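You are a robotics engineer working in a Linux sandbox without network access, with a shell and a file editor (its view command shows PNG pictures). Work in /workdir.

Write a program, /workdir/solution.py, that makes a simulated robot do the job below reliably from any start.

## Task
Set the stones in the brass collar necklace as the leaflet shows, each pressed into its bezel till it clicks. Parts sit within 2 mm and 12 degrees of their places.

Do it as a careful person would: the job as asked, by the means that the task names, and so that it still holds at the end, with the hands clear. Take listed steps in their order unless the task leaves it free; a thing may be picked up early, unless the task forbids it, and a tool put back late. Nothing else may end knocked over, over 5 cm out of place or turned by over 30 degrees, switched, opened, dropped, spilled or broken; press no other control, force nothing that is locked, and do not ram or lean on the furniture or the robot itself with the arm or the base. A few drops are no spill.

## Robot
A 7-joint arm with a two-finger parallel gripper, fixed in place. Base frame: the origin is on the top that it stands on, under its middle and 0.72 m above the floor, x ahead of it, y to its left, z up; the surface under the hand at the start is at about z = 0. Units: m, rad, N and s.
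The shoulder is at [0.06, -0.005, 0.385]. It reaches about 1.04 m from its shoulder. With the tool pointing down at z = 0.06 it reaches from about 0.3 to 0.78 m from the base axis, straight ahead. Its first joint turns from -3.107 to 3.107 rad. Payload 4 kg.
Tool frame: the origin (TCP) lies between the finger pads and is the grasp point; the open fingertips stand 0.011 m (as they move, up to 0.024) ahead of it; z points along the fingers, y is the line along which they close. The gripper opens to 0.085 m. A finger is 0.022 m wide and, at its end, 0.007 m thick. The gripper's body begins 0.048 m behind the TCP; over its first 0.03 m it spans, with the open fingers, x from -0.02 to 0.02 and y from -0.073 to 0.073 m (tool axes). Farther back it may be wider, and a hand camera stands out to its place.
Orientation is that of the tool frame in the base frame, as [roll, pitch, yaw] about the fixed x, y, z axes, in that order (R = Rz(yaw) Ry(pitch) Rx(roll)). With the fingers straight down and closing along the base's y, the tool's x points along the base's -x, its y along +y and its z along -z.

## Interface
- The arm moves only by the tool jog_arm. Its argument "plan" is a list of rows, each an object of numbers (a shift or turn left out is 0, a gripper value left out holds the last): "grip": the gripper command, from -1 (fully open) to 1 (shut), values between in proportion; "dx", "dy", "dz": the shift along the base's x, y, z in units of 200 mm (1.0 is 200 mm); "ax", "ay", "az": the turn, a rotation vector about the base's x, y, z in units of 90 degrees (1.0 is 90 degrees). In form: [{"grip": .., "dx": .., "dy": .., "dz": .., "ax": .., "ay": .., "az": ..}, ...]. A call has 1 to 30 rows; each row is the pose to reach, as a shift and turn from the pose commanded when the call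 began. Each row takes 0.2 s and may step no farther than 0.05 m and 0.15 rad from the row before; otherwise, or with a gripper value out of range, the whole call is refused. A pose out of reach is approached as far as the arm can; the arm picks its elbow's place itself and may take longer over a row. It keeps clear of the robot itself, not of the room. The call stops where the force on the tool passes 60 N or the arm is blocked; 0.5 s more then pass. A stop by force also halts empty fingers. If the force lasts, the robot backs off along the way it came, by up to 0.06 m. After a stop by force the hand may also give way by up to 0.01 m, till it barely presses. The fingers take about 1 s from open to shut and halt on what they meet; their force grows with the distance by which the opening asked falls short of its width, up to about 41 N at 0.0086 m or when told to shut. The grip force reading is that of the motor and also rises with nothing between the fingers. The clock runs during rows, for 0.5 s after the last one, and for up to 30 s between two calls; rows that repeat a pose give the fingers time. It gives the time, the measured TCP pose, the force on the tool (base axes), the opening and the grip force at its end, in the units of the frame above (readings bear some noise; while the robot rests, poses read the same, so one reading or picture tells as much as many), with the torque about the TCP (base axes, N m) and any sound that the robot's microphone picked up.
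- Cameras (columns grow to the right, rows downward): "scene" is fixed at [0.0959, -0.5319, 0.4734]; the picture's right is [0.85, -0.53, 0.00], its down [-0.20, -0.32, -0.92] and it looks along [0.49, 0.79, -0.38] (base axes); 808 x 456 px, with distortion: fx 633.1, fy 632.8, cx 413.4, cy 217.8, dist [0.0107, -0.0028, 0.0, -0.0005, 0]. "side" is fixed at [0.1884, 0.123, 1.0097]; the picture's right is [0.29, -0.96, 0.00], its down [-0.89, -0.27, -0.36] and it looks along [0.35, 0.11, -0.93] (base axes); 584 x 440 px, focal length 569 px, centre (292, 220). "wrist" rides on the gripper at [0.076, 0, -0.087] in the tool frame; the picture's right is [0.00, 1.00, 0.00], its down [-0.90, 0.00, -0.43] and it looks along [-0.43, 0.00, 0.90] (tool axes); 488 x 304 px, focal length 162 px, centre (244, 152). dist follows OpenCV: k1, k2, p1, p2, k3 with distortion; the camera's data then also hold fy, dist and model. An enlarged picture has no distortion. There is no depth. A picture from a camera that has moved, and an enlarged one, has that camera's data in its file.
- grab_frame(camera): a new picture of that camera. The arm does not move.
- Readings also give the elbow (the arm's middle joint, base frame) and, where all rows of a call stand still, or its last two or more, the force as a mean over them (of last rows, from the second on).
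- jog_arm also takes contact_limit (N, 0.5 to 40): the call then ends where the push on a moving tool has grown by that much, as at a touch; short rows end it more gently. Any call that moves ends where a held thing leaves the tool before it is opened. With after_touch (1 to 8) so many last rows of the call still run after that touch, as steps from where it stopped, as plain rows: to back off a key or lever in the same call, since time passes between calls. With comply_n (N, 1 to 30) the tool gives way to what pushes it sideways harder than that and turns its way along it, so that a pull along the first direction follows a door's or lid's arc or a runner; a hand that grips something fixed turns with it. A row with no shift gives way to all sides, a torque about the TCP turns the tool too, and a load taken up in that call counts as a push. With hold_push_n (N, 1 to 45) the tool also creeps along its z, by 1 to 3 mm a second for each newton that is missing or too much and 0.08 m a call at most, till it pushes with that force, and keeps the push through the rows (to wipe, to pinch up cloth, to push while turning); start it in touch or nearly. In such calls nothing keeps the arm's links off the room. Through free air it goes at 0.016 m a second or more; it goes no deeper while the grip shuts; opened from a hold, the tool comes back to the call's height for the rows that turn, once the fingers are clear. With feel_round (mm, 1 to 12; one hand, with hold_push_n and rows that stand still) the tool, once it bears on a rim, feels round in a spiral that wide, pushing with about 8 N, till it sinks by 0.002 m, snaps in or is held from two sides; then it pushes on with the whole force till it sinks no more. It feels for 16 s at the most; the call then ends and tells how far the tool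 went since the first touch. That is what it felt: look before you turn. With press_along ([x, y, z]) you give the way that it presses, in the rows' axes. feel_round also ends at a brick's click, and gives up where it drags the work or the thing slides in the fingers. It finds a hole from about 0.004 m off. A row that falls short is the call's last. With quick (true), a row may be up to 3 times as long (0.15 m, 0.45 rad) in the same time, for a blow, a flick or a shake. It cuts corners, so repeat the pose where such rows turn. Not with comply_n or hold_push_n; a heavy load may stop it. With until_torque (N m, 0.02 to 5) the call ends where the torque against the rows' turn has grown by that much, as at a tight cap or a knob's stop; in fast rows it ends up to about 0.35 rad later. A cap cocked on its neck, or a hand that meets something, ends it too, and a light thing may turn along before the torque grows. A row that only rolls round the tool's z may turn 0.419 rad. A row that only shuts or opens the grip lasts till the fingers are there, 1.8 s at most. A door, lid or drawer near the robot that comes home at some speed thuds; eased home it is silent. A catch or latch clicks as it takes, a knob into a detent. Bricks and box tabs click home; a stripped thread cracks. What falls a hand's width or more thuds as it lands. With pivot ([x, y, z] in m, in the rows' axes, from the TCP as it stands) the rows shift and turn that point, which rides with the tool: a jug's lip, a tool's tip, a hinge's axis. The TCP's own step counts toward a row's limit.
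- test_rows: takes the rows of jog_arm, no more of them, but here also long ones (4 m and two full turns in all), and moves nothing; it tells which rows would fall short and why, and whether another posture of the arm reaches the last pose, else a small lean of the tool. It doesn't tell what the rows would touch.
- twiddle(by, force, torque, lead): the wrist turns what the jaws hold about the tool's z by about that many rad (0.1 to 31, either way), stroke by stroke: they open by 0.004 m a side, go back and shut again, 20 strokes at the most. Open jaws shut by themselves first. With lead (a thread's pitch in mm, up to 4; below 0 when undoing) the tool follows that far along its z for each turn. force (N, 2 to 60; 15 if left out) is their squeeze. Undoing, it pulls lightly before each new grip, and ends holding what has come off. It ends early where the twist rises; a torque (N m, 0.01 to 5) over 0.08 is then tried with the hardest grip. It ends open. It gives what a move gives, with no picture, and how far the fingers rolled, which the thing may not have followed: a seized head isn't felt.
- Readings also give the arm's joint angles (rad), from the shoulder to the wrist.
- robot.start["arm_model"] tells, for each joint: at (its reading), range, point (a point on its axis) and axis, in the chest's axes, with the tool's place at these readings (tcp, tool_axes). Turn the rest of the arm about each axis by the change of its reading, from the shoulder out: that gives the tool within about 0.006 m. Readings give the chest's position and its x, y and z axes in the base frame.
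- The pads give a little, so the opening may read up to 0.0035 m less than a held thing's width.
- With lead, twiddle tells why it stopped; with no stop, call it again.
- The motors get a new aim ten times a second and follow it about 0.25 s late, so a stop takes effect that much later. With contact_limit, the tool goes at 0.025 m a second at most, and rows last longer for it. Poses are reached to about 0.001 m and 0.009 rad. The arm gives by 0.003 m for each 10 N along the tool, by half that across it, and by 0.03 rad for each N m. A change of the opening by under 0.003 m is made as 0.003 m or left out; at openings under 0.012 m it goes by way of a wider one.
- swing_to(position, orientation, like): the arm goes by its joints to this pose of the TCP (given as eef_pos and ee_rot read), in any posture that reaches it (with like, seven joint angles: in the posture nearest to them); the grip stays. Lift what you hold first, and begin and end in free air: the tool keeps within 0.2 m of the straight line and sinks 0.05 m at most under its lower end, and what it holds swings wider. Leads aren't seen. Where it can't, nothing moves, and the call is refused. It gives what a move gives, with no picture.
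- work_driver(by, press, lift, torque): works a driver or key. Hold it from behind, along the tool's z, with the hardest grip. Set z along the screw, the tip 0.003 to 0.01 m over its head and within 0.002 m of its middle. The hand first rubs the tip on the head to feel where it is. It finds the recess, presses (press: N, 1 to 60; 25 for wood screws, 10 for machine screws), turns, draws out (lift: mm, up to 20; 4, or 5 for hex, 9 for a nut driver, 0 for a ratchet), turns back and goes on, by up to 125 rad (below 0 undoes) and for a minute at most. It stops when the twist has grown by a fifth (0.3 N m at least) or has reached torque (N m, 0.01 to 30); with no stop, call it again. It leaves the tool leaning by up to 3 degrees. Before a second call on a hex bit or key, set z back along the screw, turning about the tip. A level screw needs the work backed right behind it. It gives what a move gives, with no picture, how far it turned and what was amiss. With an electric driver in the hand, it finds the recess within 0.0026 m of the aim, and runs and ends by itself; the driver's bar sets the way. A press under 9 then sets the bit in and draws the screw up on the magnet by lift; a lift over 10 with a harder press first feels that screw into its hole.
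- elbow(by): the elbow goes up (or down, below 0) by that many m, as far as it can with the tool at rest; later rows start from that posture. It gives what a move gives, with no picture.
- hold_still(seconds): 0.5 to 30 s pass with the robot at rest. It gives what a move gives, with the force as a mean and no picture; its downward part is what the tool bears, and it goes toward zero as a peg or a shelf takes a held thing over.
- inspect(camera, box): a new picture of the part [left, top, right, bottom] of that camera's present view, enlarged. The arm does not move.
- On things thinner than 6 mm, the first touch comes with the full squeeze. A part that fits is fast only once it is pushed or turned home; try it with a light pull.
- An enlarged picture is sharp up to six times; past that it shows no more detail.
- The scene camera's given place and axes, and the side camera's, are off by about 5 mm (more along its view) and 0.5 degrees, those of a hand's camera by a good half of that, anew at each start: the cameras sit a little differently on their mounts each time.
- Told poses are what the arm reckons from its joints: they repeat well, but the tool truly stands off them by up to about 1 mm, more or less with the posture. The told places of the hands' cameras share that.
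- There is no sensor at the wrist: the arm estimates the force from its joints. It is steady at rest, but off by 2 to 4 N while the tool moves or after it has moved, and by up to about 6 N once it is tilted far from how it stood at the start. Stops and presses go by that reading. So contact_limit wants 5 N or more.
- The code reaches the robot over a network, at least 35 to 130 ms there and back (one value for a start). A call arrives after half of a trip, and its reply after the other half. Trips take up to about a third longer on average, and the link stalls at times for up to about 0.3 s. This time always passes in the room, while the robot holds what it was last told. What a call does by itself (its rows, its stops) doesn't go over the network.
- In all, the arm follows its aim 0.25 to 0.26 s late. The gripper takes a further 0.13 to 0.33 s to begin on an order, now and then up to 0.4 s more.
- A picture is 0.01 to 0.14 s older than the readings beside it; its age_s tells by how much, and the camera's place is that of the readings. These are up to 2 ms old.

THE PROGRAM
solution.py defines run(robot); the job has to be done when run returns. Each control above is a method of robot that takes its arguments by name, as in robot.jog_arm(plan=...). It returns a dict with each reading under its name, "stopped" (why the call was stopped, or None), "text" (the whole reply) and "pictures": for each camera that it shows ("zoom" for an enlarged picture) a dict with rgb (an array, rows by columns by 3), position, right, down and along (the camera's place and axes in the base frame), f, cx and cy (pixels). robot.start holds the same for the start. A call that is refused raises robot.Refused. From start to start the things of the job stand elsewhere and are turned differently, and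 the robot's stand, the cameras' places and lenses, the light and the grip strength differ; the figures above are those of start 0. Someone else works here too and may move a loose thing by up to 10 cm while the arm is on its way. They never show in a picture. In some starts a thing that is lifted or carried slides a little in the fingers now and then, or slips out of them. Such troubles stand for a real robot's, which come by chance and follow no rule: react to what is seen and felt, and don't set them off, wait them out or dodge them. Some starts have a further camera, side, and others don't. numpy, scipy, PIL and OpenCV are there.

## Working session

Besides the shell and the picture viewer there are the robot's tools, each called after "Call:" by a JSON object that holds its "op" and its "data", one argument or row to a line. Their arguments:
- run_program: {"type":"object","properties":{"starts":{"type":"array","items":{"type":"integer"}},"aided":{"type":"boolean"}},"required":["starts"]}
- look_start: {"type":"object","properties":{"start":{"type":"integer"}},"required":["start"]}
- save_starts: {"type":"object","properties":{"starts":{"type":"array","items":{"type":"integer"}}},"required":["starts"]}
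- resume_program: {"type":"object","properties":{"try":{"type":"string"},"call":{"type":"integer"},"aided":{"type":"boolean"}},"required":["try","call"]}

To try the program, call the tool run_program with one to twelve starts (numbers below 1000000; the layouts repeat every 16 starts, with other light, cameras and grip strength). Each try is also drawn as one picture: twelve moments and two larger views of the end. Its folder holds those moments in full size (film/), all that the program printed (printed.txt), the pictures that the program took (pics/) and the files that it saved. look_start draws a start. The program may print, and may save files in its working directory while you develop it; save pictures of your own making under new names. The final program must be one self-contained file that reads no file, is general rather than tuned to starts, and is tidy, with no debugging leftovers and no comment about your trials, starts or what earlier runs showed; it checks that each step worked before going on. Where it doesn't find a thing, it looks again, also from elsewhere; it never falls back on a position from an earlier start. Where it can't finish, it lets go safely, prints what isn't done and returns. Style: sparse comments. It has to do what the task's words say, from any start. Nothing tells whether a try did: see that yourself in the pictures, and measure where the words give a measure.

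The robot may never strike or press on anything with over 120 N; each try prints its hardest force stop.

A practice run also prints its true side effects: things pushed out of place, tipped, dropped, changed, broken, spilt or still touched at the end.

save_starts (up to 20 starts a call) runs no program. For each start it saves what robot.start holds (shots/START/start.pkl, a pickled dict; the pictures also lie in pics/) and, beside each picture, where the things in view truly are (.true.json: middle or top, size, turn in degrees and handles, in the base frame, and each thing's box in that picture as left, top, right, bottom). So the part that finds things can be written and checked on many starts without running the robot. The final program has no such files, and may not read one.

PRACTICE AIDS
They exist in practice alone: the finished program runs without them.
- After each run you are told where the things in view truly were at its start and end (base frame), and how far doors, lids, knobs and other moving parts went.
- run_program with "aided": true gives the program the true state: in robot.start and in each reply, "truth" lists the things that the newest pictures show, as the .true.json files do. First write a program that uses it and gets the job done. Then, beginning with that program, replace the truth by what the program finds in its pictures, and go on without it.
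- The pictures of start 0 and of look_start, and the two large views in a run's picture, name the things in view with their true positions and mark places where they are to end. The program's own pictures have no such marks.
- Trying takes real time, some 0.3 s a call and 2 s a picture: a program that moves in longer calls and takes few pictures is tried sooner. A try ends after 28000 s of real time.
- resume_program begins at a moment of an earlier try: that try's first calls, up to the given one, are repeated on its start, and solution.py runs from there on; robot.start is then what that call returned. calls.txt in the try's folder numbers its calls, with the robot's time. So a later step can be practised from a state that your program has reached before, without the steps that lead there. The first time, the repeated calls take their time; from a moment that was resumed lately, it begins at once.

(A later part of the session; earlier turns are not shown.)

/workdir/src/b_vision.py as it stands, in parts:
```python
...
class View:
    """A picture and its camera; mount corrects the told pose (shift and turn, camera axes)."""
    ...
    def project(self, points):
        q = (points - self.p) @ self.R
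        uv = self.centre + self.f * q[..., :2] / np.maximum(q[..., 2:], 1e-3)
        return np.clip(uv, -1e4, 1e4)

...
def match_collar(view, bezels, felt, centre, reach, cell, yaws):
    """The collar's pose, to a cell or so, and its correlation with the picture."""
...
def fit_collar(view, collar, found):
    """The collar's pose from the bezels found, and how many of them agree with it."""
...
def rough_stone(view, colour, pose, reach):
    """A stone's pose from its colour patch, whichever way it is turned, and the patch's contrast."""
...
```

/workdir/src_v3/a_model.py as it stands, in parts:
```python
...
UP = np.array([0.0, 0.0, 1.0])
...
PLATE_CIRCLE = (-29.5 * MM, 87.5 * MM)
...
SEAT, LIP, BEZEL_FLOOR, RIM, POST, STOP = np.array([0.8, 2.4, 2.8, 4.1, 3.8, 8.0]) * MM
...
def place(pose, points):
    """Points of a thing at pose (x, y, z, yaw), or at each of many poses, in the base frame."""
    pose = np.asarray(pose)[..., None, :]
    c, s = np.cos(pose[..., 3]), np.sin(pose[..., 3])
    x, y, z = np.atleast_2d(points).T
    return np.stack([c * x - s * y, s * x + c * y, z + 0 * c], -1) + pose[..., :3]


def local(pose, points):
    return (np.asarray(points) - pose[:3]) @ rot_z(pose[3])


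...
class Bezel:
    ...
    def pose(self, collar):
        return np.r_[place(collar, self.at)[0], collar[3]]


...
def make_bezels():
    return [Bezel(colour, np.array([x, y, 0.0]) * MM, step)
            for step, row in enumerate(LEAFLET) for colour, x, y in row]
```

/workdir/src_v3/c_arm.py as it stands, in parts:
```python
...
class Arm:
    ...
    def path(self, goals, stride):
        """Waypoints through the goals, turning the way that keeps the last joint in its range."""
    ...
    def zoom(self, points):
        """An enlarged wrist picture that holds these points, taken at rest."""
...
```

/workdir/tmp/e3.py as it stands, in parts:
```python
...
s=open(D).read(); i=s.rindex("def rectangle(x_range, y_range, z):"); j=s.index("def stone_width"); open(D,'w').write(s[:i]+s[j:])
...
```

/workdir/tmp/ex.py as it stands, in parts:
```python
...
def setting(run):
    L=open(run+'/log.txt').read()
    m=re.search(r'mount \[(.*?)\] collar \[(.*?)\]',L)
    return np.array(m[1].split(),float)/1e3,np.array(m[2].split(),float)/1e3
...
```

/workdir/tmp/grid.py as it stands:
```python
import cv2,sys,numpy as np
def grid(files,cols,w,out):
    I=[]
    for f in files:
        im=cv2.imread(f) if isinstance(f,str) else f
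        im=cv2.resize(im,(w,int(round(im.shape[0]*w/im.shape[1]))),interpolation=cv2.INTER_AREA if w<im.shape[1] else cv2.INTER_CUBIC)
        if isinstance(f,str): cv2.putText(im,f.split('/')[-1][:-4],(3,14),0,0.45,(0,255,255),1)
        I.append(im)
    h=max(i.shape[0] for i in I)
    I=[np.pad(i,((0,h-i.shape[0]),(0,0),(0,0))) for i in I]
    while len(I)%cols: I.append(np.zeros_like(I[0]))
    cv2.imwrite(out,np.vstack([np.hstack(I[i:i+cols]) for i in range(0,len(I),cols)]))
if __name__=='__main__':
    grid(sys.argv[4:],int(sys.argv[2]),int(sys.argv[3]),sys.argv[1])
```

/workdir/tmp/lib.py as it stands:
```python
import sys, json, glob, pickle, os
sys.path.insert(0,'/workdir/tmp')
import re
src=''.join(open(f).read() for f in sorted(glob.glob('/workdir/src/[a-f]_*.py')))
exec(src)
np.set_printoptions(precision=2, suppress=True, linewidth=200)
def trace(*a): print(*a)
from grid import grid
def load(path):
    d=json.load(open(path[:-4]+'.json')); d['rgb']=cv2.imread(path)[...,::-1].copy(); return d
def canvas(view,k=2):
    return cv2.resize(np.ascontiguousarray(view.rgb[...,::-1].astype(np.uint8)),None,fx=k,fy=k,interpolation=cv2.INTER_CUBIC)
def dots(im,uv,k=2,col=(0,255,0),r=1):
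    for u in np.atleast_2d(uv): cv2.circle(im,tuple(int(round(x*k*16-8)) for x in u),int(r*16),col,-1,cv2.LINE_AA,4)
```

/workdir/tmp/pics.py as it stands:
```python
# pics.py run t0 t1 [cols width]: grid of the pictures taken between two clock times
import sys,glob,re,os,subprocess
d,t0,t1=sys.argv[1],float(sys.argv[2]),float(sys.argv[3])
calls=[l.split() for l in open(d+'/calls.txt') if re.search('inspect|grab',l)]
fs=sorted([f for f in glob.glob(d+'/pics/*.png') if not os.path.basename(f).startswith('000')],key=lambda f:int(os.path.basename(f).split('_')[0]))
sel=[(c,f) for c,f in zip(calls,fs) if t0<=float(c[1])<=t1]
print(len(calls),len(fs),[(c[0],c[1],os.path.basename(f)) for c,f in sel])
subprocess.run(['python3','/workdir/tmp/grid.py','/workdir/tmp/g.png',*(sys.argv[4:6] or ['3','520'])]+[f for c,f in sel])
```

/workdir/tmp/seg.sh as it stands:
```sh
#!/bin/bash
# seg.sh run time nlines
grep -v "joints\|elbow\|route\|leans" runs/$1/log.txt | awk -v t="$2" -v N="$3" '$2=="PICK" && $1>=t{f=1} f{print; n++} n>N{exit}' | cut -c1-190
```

```bash
cd /workdir; python3 tmp/story.py runs/031_start* | grep -v ": | G OK$" | cut -c1-700
```

```text
===== runs/031_start35
 s1
141 red [-25.3 -25.5]: | G LOST s1 | ex4 G LOST s1 | ex0 G OK
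346 red [66.2 4.2]: | g(0.6>0.6) pd | G OK
513 blue [ 34.5 -53.9]: | g(-0.3>-0.3) pd | G OK
583 teal [ 65.7 -38.1]: | g(-0.6>-0.6) pd | G OK
644 orange [-35. -88.]: | g(-0.6>-0.6) pd | G OK
744 orange [ 35. -88.]: | g(-0.5>-0.5) pd | G OK
===== runs/031_start38
270 red [66.2 4.2]: | g(-0.3>-0.3) pd | G OK
450 blue [ 34.5 -53.9]: | g(-0.3>-0.3) pd | G OK
511 teal [ 65.7 -38.1]: | g(-0.5>-0.5) pd | G OK
578 orange [-35. -88.]: | g(-0.3>-0.3) pd | G OK
669 orange [ 35. -88.]: | g(-0.3>-0.3) pd | G OK
===== runs/031_start40
 s23
395 red [66.2 4.2]: | g(0.6>0.6) pd | G OK
538 teal [ 0. -59.5]: | g(-0.8>-0.8) pd | G OK
603 blue [ 34.5 -53.9]: | g(-0.3>-0.3) pd | G pd | G OK s3
779 teal [ 65.7 -38.1]: | ex0 g(-0.1>-0.1) pd | ex1 G OK s1
886 red [-66.2 4.2]: | ex0 g(0.5>0.5) miss miss TF LOST s1 | ex0 g(0.3>0.3) s1 | ex122 g(0.0>-0.6) pd | ex0 g(0.3>0.3) TF LOST | ex87 g(-0.1>1.0) pd | ex3 G nobez miss miss miss miss TF LOST s1 | ex173 g(-0.8>0.9) desc | ex10 g(0.1>0.1) w22.0/18 pd | ex176 TF TF TF | ex168 g(-0.8>1.0) desc miss | ex178 g(0.9>-0.6) miss miss w8.5/14 LOST | ex7 g(-0.6>-0.6) w17.5/14 pd | ex0 | gone | ex0
1436 teal [-65.7 -38.1]: | gone | ex4 G nobez miss miss pd
===== runs/031_start44
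134 red [-25.3 -25.5]: | G LOST s1 | ex7 g(0.1>0.1) s1 | ex4 g(-0.1>-0.1) s1 | ex14 g(-0.8>-0.5) pd | ex0 G OK
429 red [66.2 4.2]: | g(-0.3>-0.3) pd | G OK
608 blue [ 34.5 -53.9]: | g(-0.3>-0.3) pd | G OK
672 teal [ 65.7 -38.1]: | g(-0.5>-0.5) pd | G OK
747 orange [-35. -88.]: | G pd | G OK
851 orange [ 35. -88.]: | g(-0.3>-0.3) pd | G OK
===== runs/031_start45
381 blue [-34.5 -53.9]: | g(0.1>0.1) pd | G OK
442 teal [ 0. -59.5]: | g(0.1>0.1) pd | G top OK
556 teal [ 65.7 -38.1]: | g(-0.3>-0.3) pd | G OK
702 orange [ 35. -88.]: | G TF LOST s1 | ex0 G OK
===== runs/031_start46
294 red [66.2 4.2]: | g(-0.1>-0.1) pd | G OK
413 blue [-34.5 -53.9]: | g(-0.1>-0.1) pd | G OK
575 teal [ 65.7 -38.1]: | | ex2 g(-0.5>-0.5) pd | G OK
783 orange [ 35. -88.]: | g(-0.3>-0.3) pd | G OK
===== runs/031_start47
64 red [-66.2 4.2]: | G top OK
123 white [-48.1 -13.9]: | G top OK
186 red [-25.3 -25.5]: | G top OK
240 white [ 0. -29.5]: | G top OK
303 red [ 25.3 -25.5]: | G top OK
359 white [ 48.1 -13.9]: | G top OK
414 red [66.2 4.2]: | g(-0.1>-0.1) pd | G top OK
539 blue [-34.5 -53.9]: | g(-0.1>-0.1) pd | G OK
599 teal [ 0. -59.5]: | G miss top OK
660 blue [ 34.5 -53.9]: | gone s1 | ex0 G OK
737 teal [ 65.7 -38.1]: | g(-0.5>-0.5) pd | G top OK
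836 orange [-35. -88.]: | G pd | G OK
935 orange [ 35. -88.]: | g(-0.3>-0.3) pd | G OK
===== runs/031_start51
 s1
295 red [66.2 4.2]: | g(0.6>0.6) pd | G OK
399 blue [-34.5 -53.9]: | G top OK
489 blue [ 34.5 -53.9]: | g(-0.3>-0.3) pd | G OK
558 teal [ 65.7 -38.1]: | g(-0.6>-0.6) pd | G OK
637 orange [-35. -88.]: | g(-0.6>-0.6) pd | G OK
701 green [ 0. -92.2]: | gone | ex1 G OK
760 orange [ 35. -88.]: | g(-0.5>-0.5) pd | G OK
===== runs/031_start54
280 red [66.2 4.2]: | g(-0.3>-0.3) pd | G OK
470 blue [ 34.5 -53.9]: | g(-0.3>-0.3) pd | G OK
538 teal [ 65.7 -38.1]: | g(-0.5>-0.5) pd | G OK
610 orange [-35. -88.]: | g(-0.3>-0.3) pd | G OK
713 orange [ 35. -88.]: | g(-0.3>-0.3) pd | G OK
===== runs/031_start56
65 red [-66.2 4.2]: | G top OK
118 white [-48.1 -13.9]: | G top OK
169 red [-25.3 -25.5]: | G LOST s1 | ex5 G top OK
253 white [ 0. -29.5]: | G top OK
300 red [ 25.3 -25.5]: | G top OK
350 white [ 48.1 -13.9]: | G top OK
400 red [66.2 4.2]: | g(0.6>0.6) pd | G top OK
485 teal [-65.7 -38.1]: | ex1 G OK
545 blue [-34.5 -53.9]: | G TF LOST s1 | ex2 G OK
652 blue [ 34.5 -53.9]: | g(-0.3>-0.3) pd | G LOST s1 | ex3 g(0.0>0.0) pd | ex1 G OK
882 teal [ 65.7 -38.1]: | g(-0.6>-0.6) TF LOST s1 | ex0 g(-0.5>-0.5) pd | G OK
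999 orange [-35. -88.]: | g(-0.6>-0.6) pd | G OK
1097 orange [ 35. -88.]: | g(-0.5>-0.5) pd | G OK
===== runs/031_start67
291 red [66.2 4.2]: | gone2 | gone s1 | ex0 g(-0.3>-0.3) pd | G OK
498 blue [ 34.5 -53.9]: | g(-0.3>-0.3) pd | G OK
576 teal [ 65.7 -38.1]: | g(-0.6>-0.6) pd | G OK
657 orange [-35. -88.]: | g(-0.6>-0.6) pd | G OK
763 orange [ 35. -88.]: | g(-0.5>-0.5) pd | G OK
===== runs/031_start72
 s19
128 red [-66.2 4.2]: | G top OK
178 white [-48.1 -13.9]: | G top OK
229 red [-25.3 -25.5]: | G top OK
277 white [ 0. -29.5]: | G top OK
330 red [ 25.3 -25.5]: | G pd | G top OK
462 white [ 48.1 -13.9]: | G top OK
513 red [66.2 4.2]: | g(0.6>0.6) pd | G top OK
602 teal [-65.7 -38.1]: | G top OK
690 teal [ 0. -59.5]: | G top OK
741 blue [ 34.5 -53.9]: | g(-0.3>-0.3) pd | G OK
810 teal [ 65.7 -38.1]: | gone2 | gone s1 | ex0 g(-0.6>-0.6) pd | G top OK
927 orange [-35. -88.]: | g(-0.6>-0.6) pd | G OK
988 green [ 0. -92.2]: | G OK s6
1041 orange [ 35. -88.]: | ex0 g(-0.5>-0.5) pd | G OK
```

View /workdir/runs/031_start40/film.png

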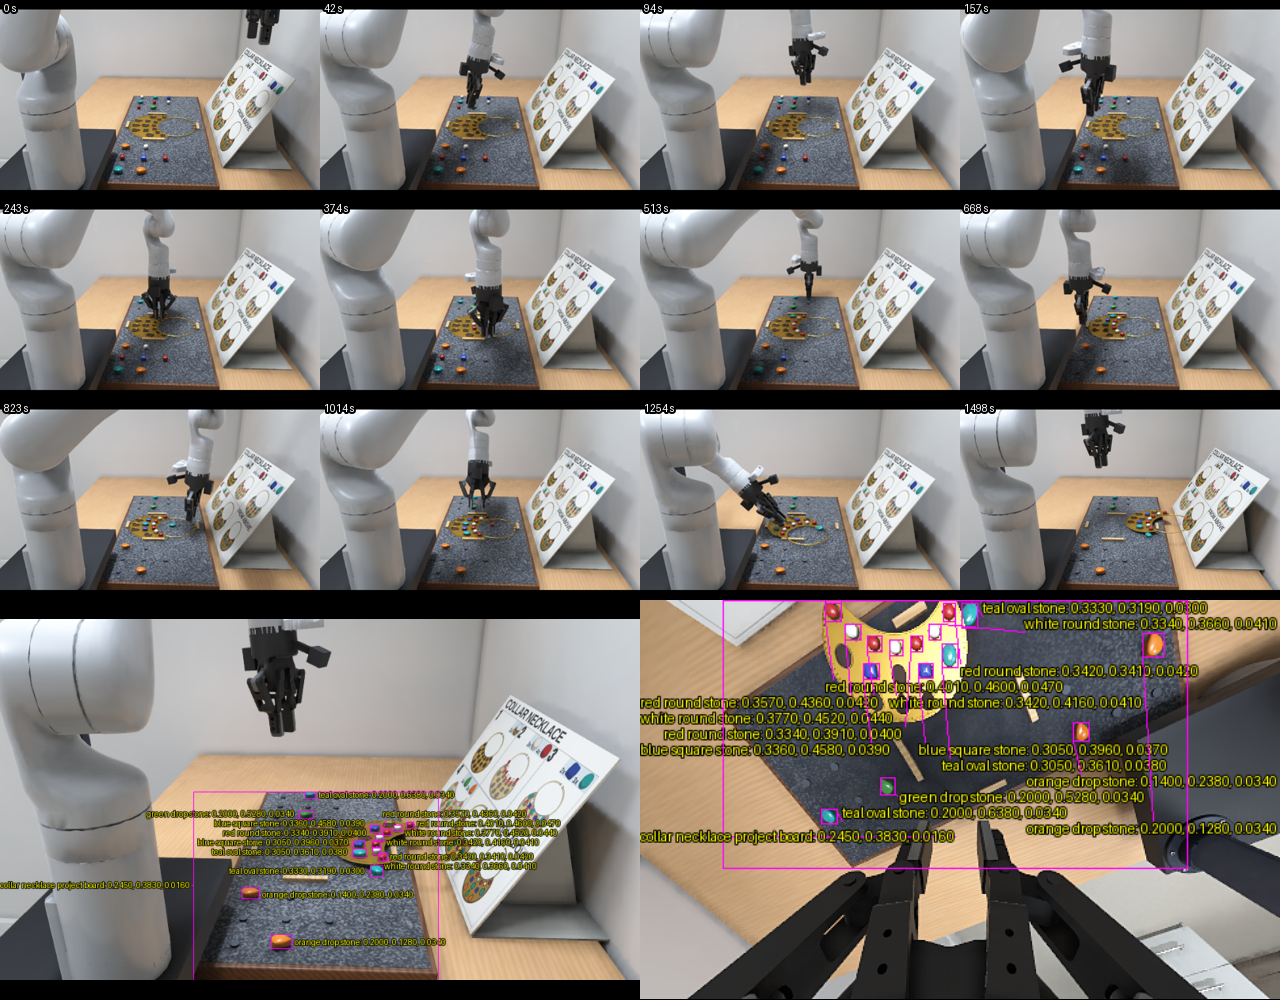

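```bash
cd /workdir; grep -n "check\|PICK\|DONE\|FILLED\|search" runs/031_start40/log.txt | sed -n 1,100p | cut -c1-90 | awk '{printf "%s | ", $0} END{print ""}' | sed 's/  */ /g'; tmp/seg.sh 031_start40 640 48
```

```text
36: search orange [ 0.15 -0.09] | 38: search orange (0.22, -0.075) | 40: search orange (0.075, -0.075) | 42: search orange (0, -0.045, 0.75) | 44: search orange (0.22, 0.065) | 48: search orange (0.075, 0.065) | 50: search orange (-0.075, -0.075) | 52: search orange (-0.075, 0.065) | 54: search orange (-0.22, -0.075) | 56: search orange (-0.22, 0.065) | 58: search orange (np.float64(0.21000000000000002), -0.21) | 59: search orange (np.float64(0.07), -0.21) | 61: search orange (0.36, -0.06) | 64: search orange (0.36, -0.2) | 65: search orange (np.float64(-0.07), -0.21) | 70: search orange (0.36, 0.08) | 72: search orange (np.float64(-0.21000000000000002), -0.21) | 74: search orange (-0.36, -0.06) | 76: search orange (-0.36, -0.2) | 78: search orange (-0.36, 0.08) | 80: search orange (np.float64(0.14), -0.14) | 82: search orange (np.float64(0.14), 0.0) | 86: search orange (np.float64(0.28), -0.14) | 89:167 PICK red [-66.2 4.2] attempt 0 | 107: DONE | 108:205 PICK white [-48.1 -13.9] attempt 0 | 126: DONE | 127:245 PICK red [-25.3 -25.5] attempt 0 | 145: DONE | 146:280 PICK white [ 0. -29.5] attempt 0 | 163: DONE | 164:320 PICK red [ 25.3 -25.5] attempt 0 | 181: DONE | 182:354 PICK white [ 48.1 -13.9] attempt 0 | 199: DONE | 200:395 PICK red [66.2 4.2] attempt 0 | 214:424 PICK red [66.2 4.2] attempt 1 | 231: DONE | 233: check red True 0.8873 | 234: check white True 1.2509 | 235: check red True 0.9074 | 236: check white True 0.801 | 237: check red True 0.9795 | 238: check white True 0.8213 | 239: check red True 0.8981 | 240:463 PICK teal [-65.7 -38.1] attempt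 0 | 259: DONE | 260:501 PICK blue [-34.5 -53.9] attempt 0 | 278: DONE | 279:538 PICK teal [ 0. -59.5] attempt 0 | 290:569 PICK teal [ 0. -59.5] attempt 1 | 307: DONE | 308:603 PICK blue [ 34.5 -53.9] attempt 0 | 320:639 PICK blue [ 34.5 -53.9] attempt 1 | 360:734 PICK blue [ 34.5 -53.9] attempt 2 | 378: DONE | 379: search teal [ 0.06 -0.04] | 381: search teal (0.075, -0.075) | 383: search teal (0, -0.045, 0.75) | 385:779 PICK teal [ 65.7 -38.1] attempt 0 | 404:821 PICK teal [ 65.7 -38.1] attempt 1 | 431: DONE | 433: check red True 0.0479 | 434: check white True 0.2473 | 435: check red True 0.4057 | 436: check white True 0.8633 | 437: check red True 0.7717 | 438: check white True 1.3447 | 439: check red True 0.781 | 440: check teal True 0.0 | 441: check blue True 0.4822 | 442: check teal True 0.8337 | 443: check blue True 0.8456 | 444: check teal True 0.9264 | 445: search red [-0.07 -0. ] | 449:886 PICK red [-66.2 4.2] attempt 0 | 470: search red [-0.01 0.03] | 472:927 PICK red [-66.2 4.2] attempt 1 | 486: search red [-0.02 -0.02] | 490:963 PICK red [-66.2 4.2] attempt 2 | 507:1002 PICK red [-66.2 4.2] attempt 3 | 523:1033 PICK red [-66.2 4.2] attempt 4 | 538:1075 PICK red [-66.2 4.2] attempt 5 | 576: search red [0.01 0.01] | 578:1151 PICK red [-66.2 4.2] attempt 6 | 591:1181 PICK red [-66.2 4.2] attempt 7 | 609:1221 PICK red [-66.2 4.2] attempt 8 | 638:1265 PICK red [-66.2 4.2] attempt 9 | 655:1296 PICK red [-66.2 4.2] attempt 10 | 675:1337 PICK red [-66.2 4.2] attempt 11 | 695:1382 PICK red [-66.2 4.2] attempt 12 | 708:1408 PICK red [-66.2 4.2] attempt 13 | 711:1413 PICK red [-66.2 4.2] attempt 14 | 725:1436 PICK teal [-65.7 -38.1] attempt 0 | 728:1440 PICK teal [-65.7 -38.1] attempt 1 | 
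734 PICK blue [ 34.5 -53.9] attempt 2
  top [-0.36 33.96  0.  ] 166.3 edges 1.0 True
  slant [-0.02 -0.08  0.5 ] z 0.4987 miss 0.0739 yaw -1.1154 edges 1.0 con 0.8278
  grasp twist -74 pitch 0.0 0.0 opening 0.026 direct True foot [ 0.   0.  28.2]
  closed 16.0 of 16.0 foot [-0.15  0.   28.25] F 45.1
  held [ 0.41 -0.18  0.  ] 0.2 edges 1.0
  collar shift [-0.89  0.65  0.  ]
  aim [ 0.01  0.11 -0.38] miss 0.1017 held [-0.29 -0.11 -0.  ] 0.0 edges 1.0
   settle 1 [ 0.08 -0.07 -0.25] [-0.17  0.09 -0.02]
   land [-0.08  0.23  3.55] F [ 1.5  0.6 -0.6]
   land [0.07 0.23 3.15] F [ 1.5 -0.9  5.4]
   press 31.3 [1.1, -1.9, 10.3] 10 [ 0.04 -0.32 -3.95]
   press 31.3 [0.9, -2.9, 15.2] 10 [ 0.1  -0.6  -5.95]
   press 31.3 [0.5, -2.5, 18.8] 10 [ 0.24 -0.74 -7.95]
   press 30.0 [0.3, -2.1, 20.2] 11 [ 0.21 -1.11 -8.65]
  DONE
  search teal [ 0.06 -0.04]
  search teal (0.075, -0.075)
  search teal (0, -0.045, 0.75)
779 PICK teal [ 65.7 -38.1] attempt 0
  top [-65.69 -32.92   2.4 ] -179.7 edges 1.0 False
  examined 4 cost 0.4378 tilt 0.0 level 1.7227 edges 0.9821 at [-65.21 -33.35   1.72]
      > out of reach, approached as far as the arm can: row 1
  slant [-0.31  0.08 -0.59] z 1.1321 miss 0.0757 yaw 2.5898 edges 1.0 con 0.5328
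  grasp twist 95 pitch -0.15 -0.15 opening 0.028 direct False foot [ 9.9   0.   27.62]
  closed 18.0 of 17.9615 foot [ 9.93 -0.   27.72] F 17.0
      > heard: pop
  put down [-0.34  0.71 -0.3 ] [-2.0, 2.9, 0.5] stopped in row 6: the force on the tool changed by as much as was asked; the commanded pose now lies on the row's line, as far along as the to
821 PICK teal [ 65.7 -38.1] attempt 1
  top [-0.8  36.05  0.  ] -175.5 edges 1.0 False
      > out of reach, approached as far as the arm can: row 1
  examined 4 cost 0.1611 tilt 0.5736 level 0.0 edges 1.0 at [-0.8  36.05  0.  ]
      > out of reach, approached as far as the arm can: row 1
  slant [-0.    0.05  0.37] z 0.3719 miss 0.0409 yaw -0.275 edges 1.0 con 0.9668
  grasp twist -56 pitch 0.0 0.0 opening 0.028 direct True foot [ 0.   0.  28.2]
  closed 18.0 of 17.9615 foot [ 0.07 -0.   28.31] F 44.9
  held [-0.16  0.04  0.  ] -0.9 edges 0.9464
  collar shift [-1.77 -0.27  0.  ]
  aim [ 0.03 -0.25 -0.84] miss 0.2808 held [-0.18  0.02  0.  ] -0.8 edges 0.9821
   settle 2 [ 0.24 -0.32 -0.09] [-0.17  0.54 -0.23]
   land [-0.3  -0.28  3.19] F [ 0.8 -0.8  1.7]
   land [-0.3   0.08  2.99] F [ 0.9 -1.5  6.5]
   press 31.2 [0.4, -0.9, 11.3] 11 [ 0.11  0.09 -3.79]
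   press 31.1 [0.0, -1.8, 16.6] 11 [ 0.07  0.06 -5.69]
   press 30.0 [-0.1, -1.7, 16.9] 12 [-0.03 -0.01 -6.59]
  DONE
  check red True 0.0479
  check white True 0.2473
  check red True 0.4057
```

```bash
cd /workdir; sed -n 308,360p runs/031_start40/log.txt | grep -v "joints\|elbow\|route\|leans" | cut -c1-170; grep -n "collar shift" runs/031_start40/log.txt | cut -c1-60; python3 tmp/pics.py runs/031_start40 655 790 4 400
```

```text
603 PICK blue [ 34.5 -53.9] attempt 0
  top [199.77 -42.2    3.8 ] 90.1 edges 1.0 True
      > out of reach, approached as far as the arm can: row 1
  slant [-0.01 -0.    0.39] z 4.1872 miss 0.004 yaw -0.6112 edges 1.0 con 0.9107
  grasp twist -38 pitch -0.3 -0.3 opening 0.026 direct False foot [ 9.51 -0.   25.47]
  closed 16.0 of 16.0 foot [ 9.37 -0.   25.5 ] F 16.4
  put down [ 0.11 -0.24 -0.64] [0.0, 1.1, 2.4] stopped in row 6: the force on the tool changed by as much as was asked; the commanded pose now lies on the row's line, as 
639 PICK blue [ 34.5 -53.9] attempt 1
  top [ 0.13 35.12  0.  ] 104.1 edges 1.0 True
  slant [0.   0.   0.49] z 0.4878 miss 0.0162 yaw 0.0 edges 1.0 con 0.8629
  grasp twist -46 pitch 0.0 0.0 opening 0.026 direct True foot [ 0.   0.  28.2]
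  closed 16.0 of 16.0 foot [ 0.07  0.   27.66] F 45.1
  held [ 0.16 -0.18 -0.  ] 0.5 edges 1.0
  collar shift [-0.07  0.24  0.  ]
  aim [ 0.   -0.02 -0.07] miss 0.0182 held [-0.63 -0.03  0.  ] 0.4 edges 1.0
   settle 0 [-0.2  -0.26  0.36] [0. 0. 0.]
   land [-0.01  0.11  4.04] F [-0.8  0.6  3.3]
   land [-0.01  0.04  4.04] F [-1.3 -0.5  8.3]
  collar shift [-0.9  -0.12  0.  ]
  aim [ 0.02 -0.04 -0.65] miss 0.0577 held [-0.67 -0.07  0.  ] 0.1 edges 1.0
   settle 3 [ 0.22 -0.1  -0.24] [-0.25  0.04  0.27]
   land [-0.16  0.25  4.25] F [-0.5  0.   2.5]
   land [-0.16  0.35  4.05] F [-1.1 -1.   7.5]
  collar shift [-0.76 -0.19  0.  ]
  aim [-0.01  0.16  0.37] miss 0.1679 held [-0.6  -0.04  0.  ] -0.1 edges 0.9821
   settle 0 [-0.27 -0.3  -0.34] [0. 0. 0.]
   land [0.36 0.65 4.05] F [1.2 1.8 3.3]
   land [0.41 0.65 4.05] F [2.3 0.6 9.5]
  collar shift [-0.23  0.19  0.  ]
  aim [0.   0.22 0.05] miss 0.2198 held [-0.63 -0.01  0.  ] -0.3 edges 1.0
   settle 1 [ 0.01  0.05 -0.54] [-0.4   0.06  0.06]
   land [0.18 0.25 4.24] F [-0.6 -1.6  1.4]
   land [0.43 0.4  4.05] F [ 0.4 -2.5  6.6]
  collar shift [-0.44  0.33  0.  ]
  aim [-0.01  0.28  0.4 ] miss 0.2876 held [-0.61 -0.06  0.  ] 0.4 edges 0.9821
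   settle 2 [ 0.06 -0.36 -0.14] [-0.75 -0.05 -0.2 ]
   land [-0.11  0.52  4.45] F [ 1.  -0.5  3. ]
   land [0.09 0.62 4.15] F [ 1.1 -1.4  7.8]
  put down [0.   0.04 1.04] [0.2, 1.4, 1.3] stopped in row 6: the force on the tool changed by as much as was asked; the commanded pose now lies on the row's line, as far
734 PICK blue [ 34.5 -53.9] attempt 2
98:  collar shift [-0.09  0.3   0.  ]
117:  collar shift [-0.43 -0.7   0.  ]
136:  collar shift [ 0.03 -0.02  0.  ]
155:  collar shift [ 0.04 -0.12  0.  ]
173:  collar shift [ 0.31 -0.03  0.  ]
191:  collar shift [0.06 0.16 0.  ]
223:  collar shift [0.06 0.02 0.  ]
249:  collar shift [-0.53  0.27  0.  ]
269:  collar shift [0.15 0.05 0.  ]
299:  collar shift [ 0.09 -0.16  0.  ]
329:  collar shift [-0.07  0.24  0.  ]
335:  collar shift [-0.9  -0.12  0.  ]
341:  collar shift [-0.76 -0.19  0.  ]
347:  collar shift [-0.23  0.19  0.  ]
353:  collar shift [-0.44  0.33  0.  ]
369:  collar shift [-0.89  0.65  0.  ]
423:  collar shift [-1.77 -0.27  0.  ]
563:  collar shift [-0.29 -1.6   0.  ]
225 225 [('524', '656.1', '573_zoom.png'), ('527', '658.7', '576_zoom.png'), ('536', '668.4', '586_zoom.png'), ('539', '670.8', '589_zoom.png'), ('554', '686.8', '604_zoom.png'), ('557', '689.1', '607_zoom.png'), ('566', '699.0', '616_zoom.png'), ('569', '701.4', '619_zoom.png'), ('580', '713.1', '631_zoom.png'), ('583', '715.5', '634_zoom.png'), ('601', '736.8', '652_zoom.png'), ('604', '740.8', '656_zoom.png'), ('611', '747.8', '663_zoom.png'), ('614', '751.5', '666_zoom.png'), ('617', '754.0', '669_zoom.png'), ('634', '772.6', '686_zoom.png'), ('637', '775.2', '689_zoom.png'), ('640', '778.8', '692_zoom.png'), ('643', '782.0', '696_zoom.png'), ('645', '783.2', '698_zoom.png'), ('648', '786.1', '701_zoom.png'), ('651', '789.8', '704_zoom.png')]
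```

View /workdir/tmp/g.png

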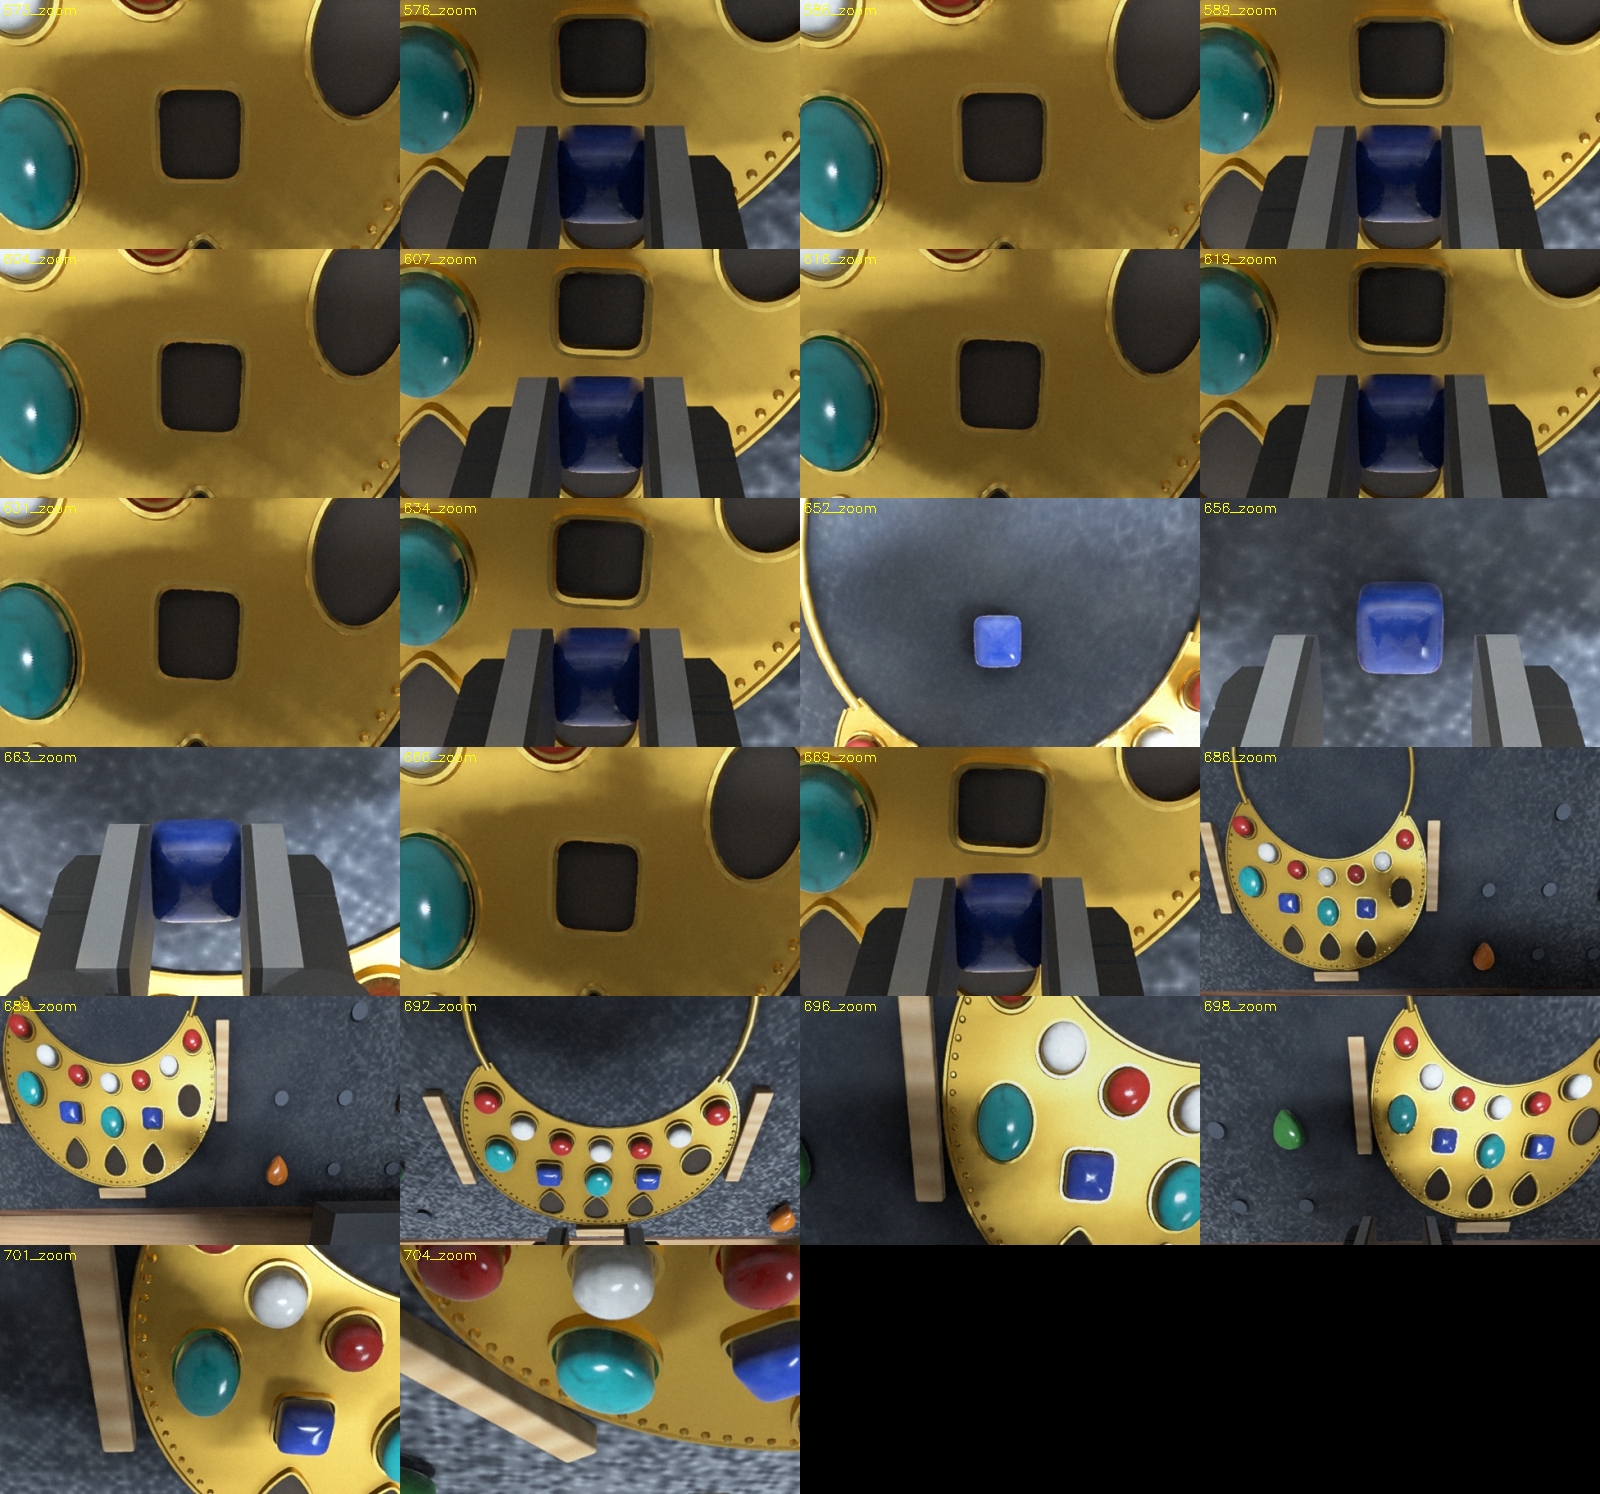

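```bash
cd /workdir; cat > tmp/land.py <<'EOF'
import re,glob,sys,numpy as np
np.set_printoptions(precision=2,suppress=True,linewidth=200)
def vec(s): return np.array(s.split(),float)
R=[]
for f in sorted(sum([glob.glob(a+'/log.txt') for a in sys.argv[1:]],[])):
    L=open(f).read().splitlines(); cur=None; col=None; n=0
    for l in L:
        if ' PICK ' in l: col=l.split()[2]; n=0
        m=re.match(r'  closed .* foot \[(.*?)\] F (\S+)',l)
        if m: foot=vec(m[1]); F=float(m[2])
        m=re.match(r'  held \[(.*?)\]',l)
        if m: h0=vec(m[1])
        m=re.match(r'  slant \[(.*?)\]',l)
        if m: sl=vec(m[1])
        m=re.match(r'  collar shift \[(.*?)\]',l)
        if m:
            if R and R[-1]['f']==f and 'next' not in R[-1]: R[-1]['next']=vec(m[1])[:2]
        m=re.match(r'  aim \[(.*?)\] miss (\S+) held \[(.*?)\] (\S+)',l)
        if m: cur=dict(f=f,col=col,n=n,h0=h0,h1=vec(m[3]),aim=vec(m[1]),foot=foot,F=F,sl=sl,land=[],turn=float(m[4])); n+=1
        m=re.match(r'   land \[(.*?)\] F \[(.*?)\]',l)
        if m:
            cur['land'].append(np.r_[vec(m[1]),vec(m[2])])
            if len(cur['land'])==2: R.append(cur)
for r in R: r['ok']=r['land'][1][2]<3.4
print(len(R),'first tries',sum(r['n']==0 for r in R),'failed',sum(r['n']==0 and not r['ok'] for r in R),'later',sum(r['n']>0 for r in R),'failed',sum(r['n']>0 and not r['ok'] for r in R))
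for c in 'red white teal blue orange green'.split():
    S=[r for r in R if r['col']==c and r['n']==0]
    ok=[r for r in S if r['ok']]
    print(c,len(S),len(S)-len(ok),'h0',np.mean([r['h0'][:2] for r in ok],0),np.std([r['h0'][:2] for r in ok],0),'h1',np.mean([r['h1'][:2] for r in ok],0),np.std([r['h1'][:2] for r in ok],0),'z',np.percentile([r['land'][1][2] for r in ok],[5,50,95]))
print(np.histogram([r['land'][1][2] for r in R],np.arange(1.8,4.9,0.2)))
for r in R:
    if not r['ok']: print(r['f'][5:-8],r['col'],r['n'],'h0',r['h0'][:2],'h1',r['h1'][:2],r['turn'],'fz',r['foot'][2],'slz',r['sl'][2],'aimz',r['aim'][2],'land',r['land'][1],'next',r.get('next'))
EOF
python3 tmp/land.py runs/029* runs/030* runs/031*
```

```text
424 first tries 411 failed 5 later 13 failed 12
red 113 2 h0 [-0.19 -0.07] [0.28 0.11] h1 [-0.11 -0.04] [0.21 0.1 ] z [2.32 2.72 3.01]
white 84 0 h0 [-0.23 -0.08] [0.2  0.21] h1 [-0.14  0.07] [0.15 0.22] z [2.24 2.69 3.06]
teal 81 1 h0 [-0.11 -0.03] [0.26 0.15] h1 [-0.23 -0.04] [0.17 0.11] z [2.32 2.74 3.09]
blue 56 2 h0 [-0.06 -0.07] [0.31 0.1 ] h1 [-0.24 -0.04] [0.2  0.05] z [2.31 2.7  3.09]
orange 51 0 h0 [-0.19 -0.07] [0.36 0.26] h1 [ 0.08 -0.06] [0.4  0.18] z [2.34 2.72 3.17]
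green 26 0 h0 [-0.27 -0.04] [0.39 0.21] h1 [0.01 0.02] [0.23 0.21] z [2.37 2.78 2.98]
(array([  1,   6,  37,  87, 123, 110,  34,   9,   2,   4,   0,   6,   0,   1,   2]), array([1.8, 2. , 2.2, 2.4, 2.6, 2.8, 3. , 3.2, 3.4, 3.6, 3.8, 4. , 4.2, 4.4, 4.6, 4.8]))
029_start25 teal 0 h0 [-0.24  0.01] h1 [-0.24  0.  ] -0.3 fz 27.27 slz 0.66 aimz -0.81 land [-0.1  -0.13  3.43 -1.1  -0.1   5.2 ] next [-0.2  -0.09]
031_start40 blue 0 h0 [ 0.16 -0.18] h1 [-0.63 -0.03] 0.4 fz 27.66 slz 0.49 aimz -0.07 land [-0.01  0.04  4.04 -1.3  -0.5   8.3 ] next [-0.9  -0.12]
031_start40 blue 1 h0 [ 0.16 -0.18] h1 [-0.67 -0.07] 0.1 fz 27.66 slz 0.49 aimz -0.65 land [-0.16  0.35  4.05 -1.1  -1.    7.5 ] next [-0.76 -0.19]
031_start40 blue 2 h0 [ 0.16 -0.18] h1 [-0.6  -0.04] -0.1 fz 27.66 slz 0.49 aimz 0.37 land [0.41 0.65 4.05 2.3  0.6  9.5 ] next [-0.23  0.19]
031_start40 blue 3 h0 [ 0.16 -0.18] h1 [-0.63 -0.01] -0.3 fz 27.66 slz 0.49 aimz 0.05 land [ 0.43  0.4   4.05  0.4  -2.5   6.6 ] next [-0.44  0.33]
031_start40 blue 4 h0 [ 0.16 -0.18] h1 [-0.61 -0.06] 0.4 fz 27.66 slz 0.49 aimz 0.4 land [ 0.09  0.62  4.15  1.1  -1.4   7.8 ] next [-0.89  0.65]
031_start40 red 0 h0 [-0.15  0.03] h1 [ 0.08 -0.  ] 0.0 fz 28.45 slz 0.09 aimz 4.06 land [ 0.37  0.19  5.35 -1.3  -1.8   7.1 ] next None
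031_start56 blue 0 h0 [0.14 0.27] h1 [-0.04  0.11] 0.2 fz 28.14 slz 0.11 aimz -0.36 land [ 0.01 -0.18  4.16 -0.2  -0.8   8.1 ] next [-0.79 -0.33]
031_start56 blue 1 h0 [0.14 0.27] h1 [-0.05  0.11] 0.0 fz 28.14 slz 0.11 aimz 0.34 land [ 0.15 -0.03  4.56 -0.2  -1.3   8.2 ] next [-0.57 -0.15]
031_start56 blue 2 h0 [0.14 0.27] h1 [0.02 0.12] 0.2 fz 28.14 slz 0.11 aimz -0.16 land [-0.22  0.13  4.66 -0.2  -0.7   7.7 ] next [-1.06  0.29]
031_start56 blue 3 h0 [0.14 0.27] h1 [0.3  0.14] 0.4 fz 28.14 slz 0.11 aimz -0.32 land [ 0.51 -0.46  4.66  1.6  -2.8   8.4 ] next [-0.02  0.07]
031_start56 blue 4 h0 [0.14 0.27] h1 [0.41 0.18] 1.2 fz 28.14 slz 0.11 aimz -1.17 land [ 0.21 -0.32  5.95 -0.5  -1.4  13.2 ] next [-0.09 -0.11]
031_start72 red 0 h0 [-0.05 -0.02] h1 [ 0.81 -0.11] 0.0 fz 27.92 slz -0.44 aimz -0.87 land [ 0.04  0.42  3.78 -0.2  -1.2   5.7 ] next [0.21 0.07]
031_start72 red 1 h0 [-0.05 -0.02] h1 [ 0.69 -0.24] 0.0 fz 27.92 slz -0.44 aimz -0.24 land [-0.09  0.48  3.68  0.    0.1   4.9 ] next [-0.09  0.25]
031_start72 red 2 h0 [-0.05 -0.02] h1 [ 0.66 -0.12] 0.0 fz 27.92 slz -0.44 aimz -0.93 land [-0.09  0.5   3.58 -0.2  -1.5   6.9 ] next [-0.43  0.2 ]
031_start72 red 3 h0 [-0.05 -0.02] h1 [ 0.73 -0.23] 0.0 fz 27.92 slz -0.44 aimz -0.56 land [ 0.16  0.39  3.68 -0.2  -0.8   7.4 ] next [0.01 0.14]
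031_start72 red 4 h0 [-0.05 -0.02] h1 [ 0.49 -0.1 ] 0.0 fz 27.92 slz -0.44 aimz -0.8 land [-0.05  0.27  3.78 -0.3  -1.    7.2 ] next [0.3  0.07]
```

```bash
cd /workdir/tmp; cat > t2.py <<'EOF'
exec(open('/workdir/tmp/ex.py').read().split("if __name__")[0])
import time
B=make_bezels()
for b in B: b.filled=True
for run in sorted(glob.glob('/workdir/runs/03[01]_*')):
    if '15 of 15' not in open(run+'/printed.txt').read(): continue
    mount,collar=setting(run)
    f=sorted(glob.glob(run+'/pics/*zoom.png'),key=lambda f:int(os.path.basename(f).split('_')[0]))[-1]
    v=View(load(f),mount)
    mid=place(collar,[0,PLATE_CIRCLE[0],0])[0]
    out=[]
    for cell,st in ((1e-3,1),(0.5e-3,0.5)):
        t=time.time()
        g,val=match_collar(v,B,collar[2],mid,0.012,cell,collar[3]+np.radians(np.arange(-6,6.1,st)))
        out.append((g,val,time.time()-t))
    found={}
    for b in B:
        seat=b.pose(g)+[0,0,SEAT,0]
        p,con=rough_stone(v,b.colour,seat,0.002) if b.shape=='round' else (None,0)
        if con>0.25: found[b]=v.project(p[:3]+UP*(BEZEL_FLOOR-SEAT))
    c,n=fit_collar(v,g,found)
    def d(g): return np.r_[local(collar,place(g,[0,-0.045,0])[0])[:2]*1e3+[0,45],np.degrees(g[3]-collar[3])]
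    print(run[-11:],*[(d(g),round(val,2),round(t,1)) for g,val,t in out],len(found),n,d(c))
EOF
python3 t2.py | sed 's/array//g'
```

```text
030_start32 (([-1.41,  1.41,  0.  ]), 0.84, 0.1) (([-1.06,  1.77,  0.  ]), 0.83, 0.3) 7 6 [-0.88  1.33  0.03]
030_start33 (([-0.71,  0.71,  0.  ]), 0.83, 0.1) (([-1.06,  1.06,  0.  ]), 0.81, 0.3) 7 7 [-0.69  0.81  0.02]
030_start34 (([-2.12, -0.71,  0.  ]), 0.83, 0.1) (([-1.77, -0.36,  0.  ]), 0.82, 0.3) 7 4 [-1.95 -0.45 -0.31]
030_start35 (([0., 1., 0.]), 0.84, 0.0) (([0. , 0.5, 0. ]), 0.83, 0.3) 7 6 [0.03 0.26 0.09]
030_start36 (([-0.7 , -0.71,  0.  ]), 0.83, 0.0) (([-1.06, -0.36,  0.  ]), 0.82, 0.3) 7 3 [-0.76 -0.54  0.05]
030_start37 (([-1.41, -1.42,  0.  ]), 0.82, 0.0) (([-1.63, -1.77,  0.5 ]), 0.82, 0.3) 7 4 [-1.91 -2.02 -0.24]
030_start39 (([-1.41, -0.  ,  0.  ]), 0.82, 0.0) (([-1.06, -0.35,  0.  ]), 0.81, 0.4) 7 5 [-1.06 -0.3  -0.15]
030_start41 (([ 0., -0.,  0.]), 0.8, 0.1) (([ 0.35, -0.35,  0.  ]), 0.79, 0.5) 7 6 [ 0.09 -0.59 -0.11]
030_start42 (([-0.71,  0.7 ,  0.  ]), 0.82, 0.1) (([-0.71,  0.7 ,  0.  ]), 0.82, 0.5) 7 4 [-0.64  0.16 -0.05]
030_start43 (([-0.71,  2.12,  0.  ]), 0.84, 0.1) (([-1.06,  1.77,  0.  ]), 0.84, 0.5) 7 4 [-0.92  1.28 -0.06]
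031_start35 (([0., 1., 0.]), 0.84, 0.1) (([0., 1., 0.]), 0.83, 0.5) 7 6 [-0.25  0.47 -0.1 ]
031_start38 (([-0.  ,  2.83,  0.  ]), 0.74, 0.1) (([0.35, 3.18, 0.  ]), 0.73, 0.5) 7 6 [-0.05  2.14 -0.48]
031_start44 (([ 0.  , -1.41,  0.  ]), 0.81, 0.1) (([-0.13, -1.41, -0.5 ]), 0.8, 0.5) 7 6 [-0.13 -2.02 -0.29]
031_start45 (([-0.71,  2.12,  0.  ]), 0.78, 0.1) (([-0.71,  2.12,  0.  ]), 0.77, 0.3) 7 6 [-0.86  1.54  0.09]
031_start46 (([-2.12,  0.71,  0.  ]), 0.8, 0.1) (([-2.12,  0.71,  0.  ]), 0.79, 0.3) 7 7 [-2.08 -0.04  0.1 ]
031_start47 (([-0.,  0.,  0.]), 0.81, 0.1) (([-0.14,  0.  , -0.5 ]), 0.81, 0.3) 7 6 [ 0.12 -0.66 -0.18]
031_start51 (([1., 0., 0.]), 0.82, 0.1) (([0.5, 0. , 0. ]), 0.81, 0.3) 7 5 [ 0.34 -0.38 -0.25]
031_start54 (([-0., -0.,  0.]), 0.76, 0.1) (([-0.35, -0.35,  0.  ]), 0.75, 0.5) 7 6 [-0.47 -0.72 -0.13]
031_start56 (([ 0.19, -0.98, -3.  ]), 0.84, 0.1) (([-0.31, -0.98, -3.  ]), 0.83, 0.5) 7 6 [-0.1  -1.51 -2.8 ]
031_start67 (([-3.,  2.,  0.]), 0.82, 0.1) (([-2.5,  2. ,  0. ]), 0.8, 0.5) 7 6 [-2.56  1.46 -0.03]
031_start72 (([-1.,  1.,  0.]), 0.79, 0.1) (([-1.14,  1.5 , -0.5 ]), 0.77, 0.5) 7 5 [-1.3   1.2  -0.44]
```

```bash
cd /workdir; grep -n "survey" runs/031_start{40,72}/log.txt | cut -c1-420; grep "search" runs/031_start72/log.txt | head -20 | tr '\n' ' '; python3 tmp/pics.py runs/031_start40 55 168 5 320
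```

```text
runs/031_start40/log.txt:88:survey 14 [('green', -144.0, -42.0), ('red', -144.0, -103.0), ('teal', -200.0, -102.0), ('white', -255.0, -103.0), ('blue', -255.0, 17.0), ('red', -199.0, -43.0), ('white', -200.0, 17.0), ('blue', 201.0, -44.0), ('orange', 145.0, -104.0), ('red', 201.0, 17.0), ('white', 145.0, -43.0), ('orange', 255.0, -43.0), ('red', 200.0, -103.0), ('teal', 255.0, -102.0)]
runs/031_start72/log.txt:78:survey 15 [('red', -199.0, -43.0), ('teal', -199.0, -103.0), ('teal', -255.0, -43.0), ('white', -255.0, -103.0), ('green', -145.0, -42.0), ('red', -145.0, -103.0), ('blue', -255.0, 16.0), ('white', -199.0, 17.0), ('blue', 201.0, -42.0), ('orange', 256.0, -43.0), ('orange', 145.0, -103.0), ('red', 201.0, -103.0), ('red', 201.0, 18.0), ('teal', 256.0, -103.0), ('white', 145.0, -42.0)]
  search red [ 0.18 -0.09]   search white [ 0.14 -0.14]   search white (0.075, -0.075)   search white (0.22, -0.075)   search white (0, -0.045, 0.75)   search white (0.075, 0.065)   search white (0.22, 0.065)   search white (-0.075, -0.075)   search white (-0.075, 0.065)   search white (-0.22, -0.075)   search orange [-0.26 -0.13]   search orange (-0.22, -0.075)   search orange (-0.075, -0.075)   search orange (-0.22, 0.065)   search orange (-0.075, 0.065)   search orange (0, -0.045, 0.75)   search orange (0.075, -0.075)   search orange (0.075, 0.065)   search orange (0.22, -0.075)   search teal [ 0.26 -0.1 ] 225 225 [('43', '58.7', '052_zoom.png'), ('46', '64.2', '056_zoom.png'), ('49', '68.6', '060_zoom.png'), ('52', '72.1', '063_zoom.png'), ('55', '75.7', '067_zoom.png'), ('58', '79.3', '070_zoom.png'), ('62', '84.8', '075_zoom.png'), ('65', '88.0', '079_zoom.png'), ('68', '91.7', '082_zoom.png'), ('71', '95.0', '086_zoom.png'), ('74', '98.8', '089_zoom.png'), ('77',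 '102.5', '093_zoom.png'), ('80', '109.0', '097_zoom.png'), ('84', '116.3', '102_zoom.png'), ('89', '126.4', '108_zoom.png'), ('92', '131.9', '112_zoom.png'), ('95', '137.3', '115_zoom.png'), ('98', '141.0', '119_zoom.png'), ('101', '144.2', '122_zoom.png'), ('104', '148.3', '126_zoom.png'), ('107', '154.1', '129_zoom.png'), ('111', '159.8', '134_zoom.png'), ('115', '167.2', '139_zoom.png')]
```

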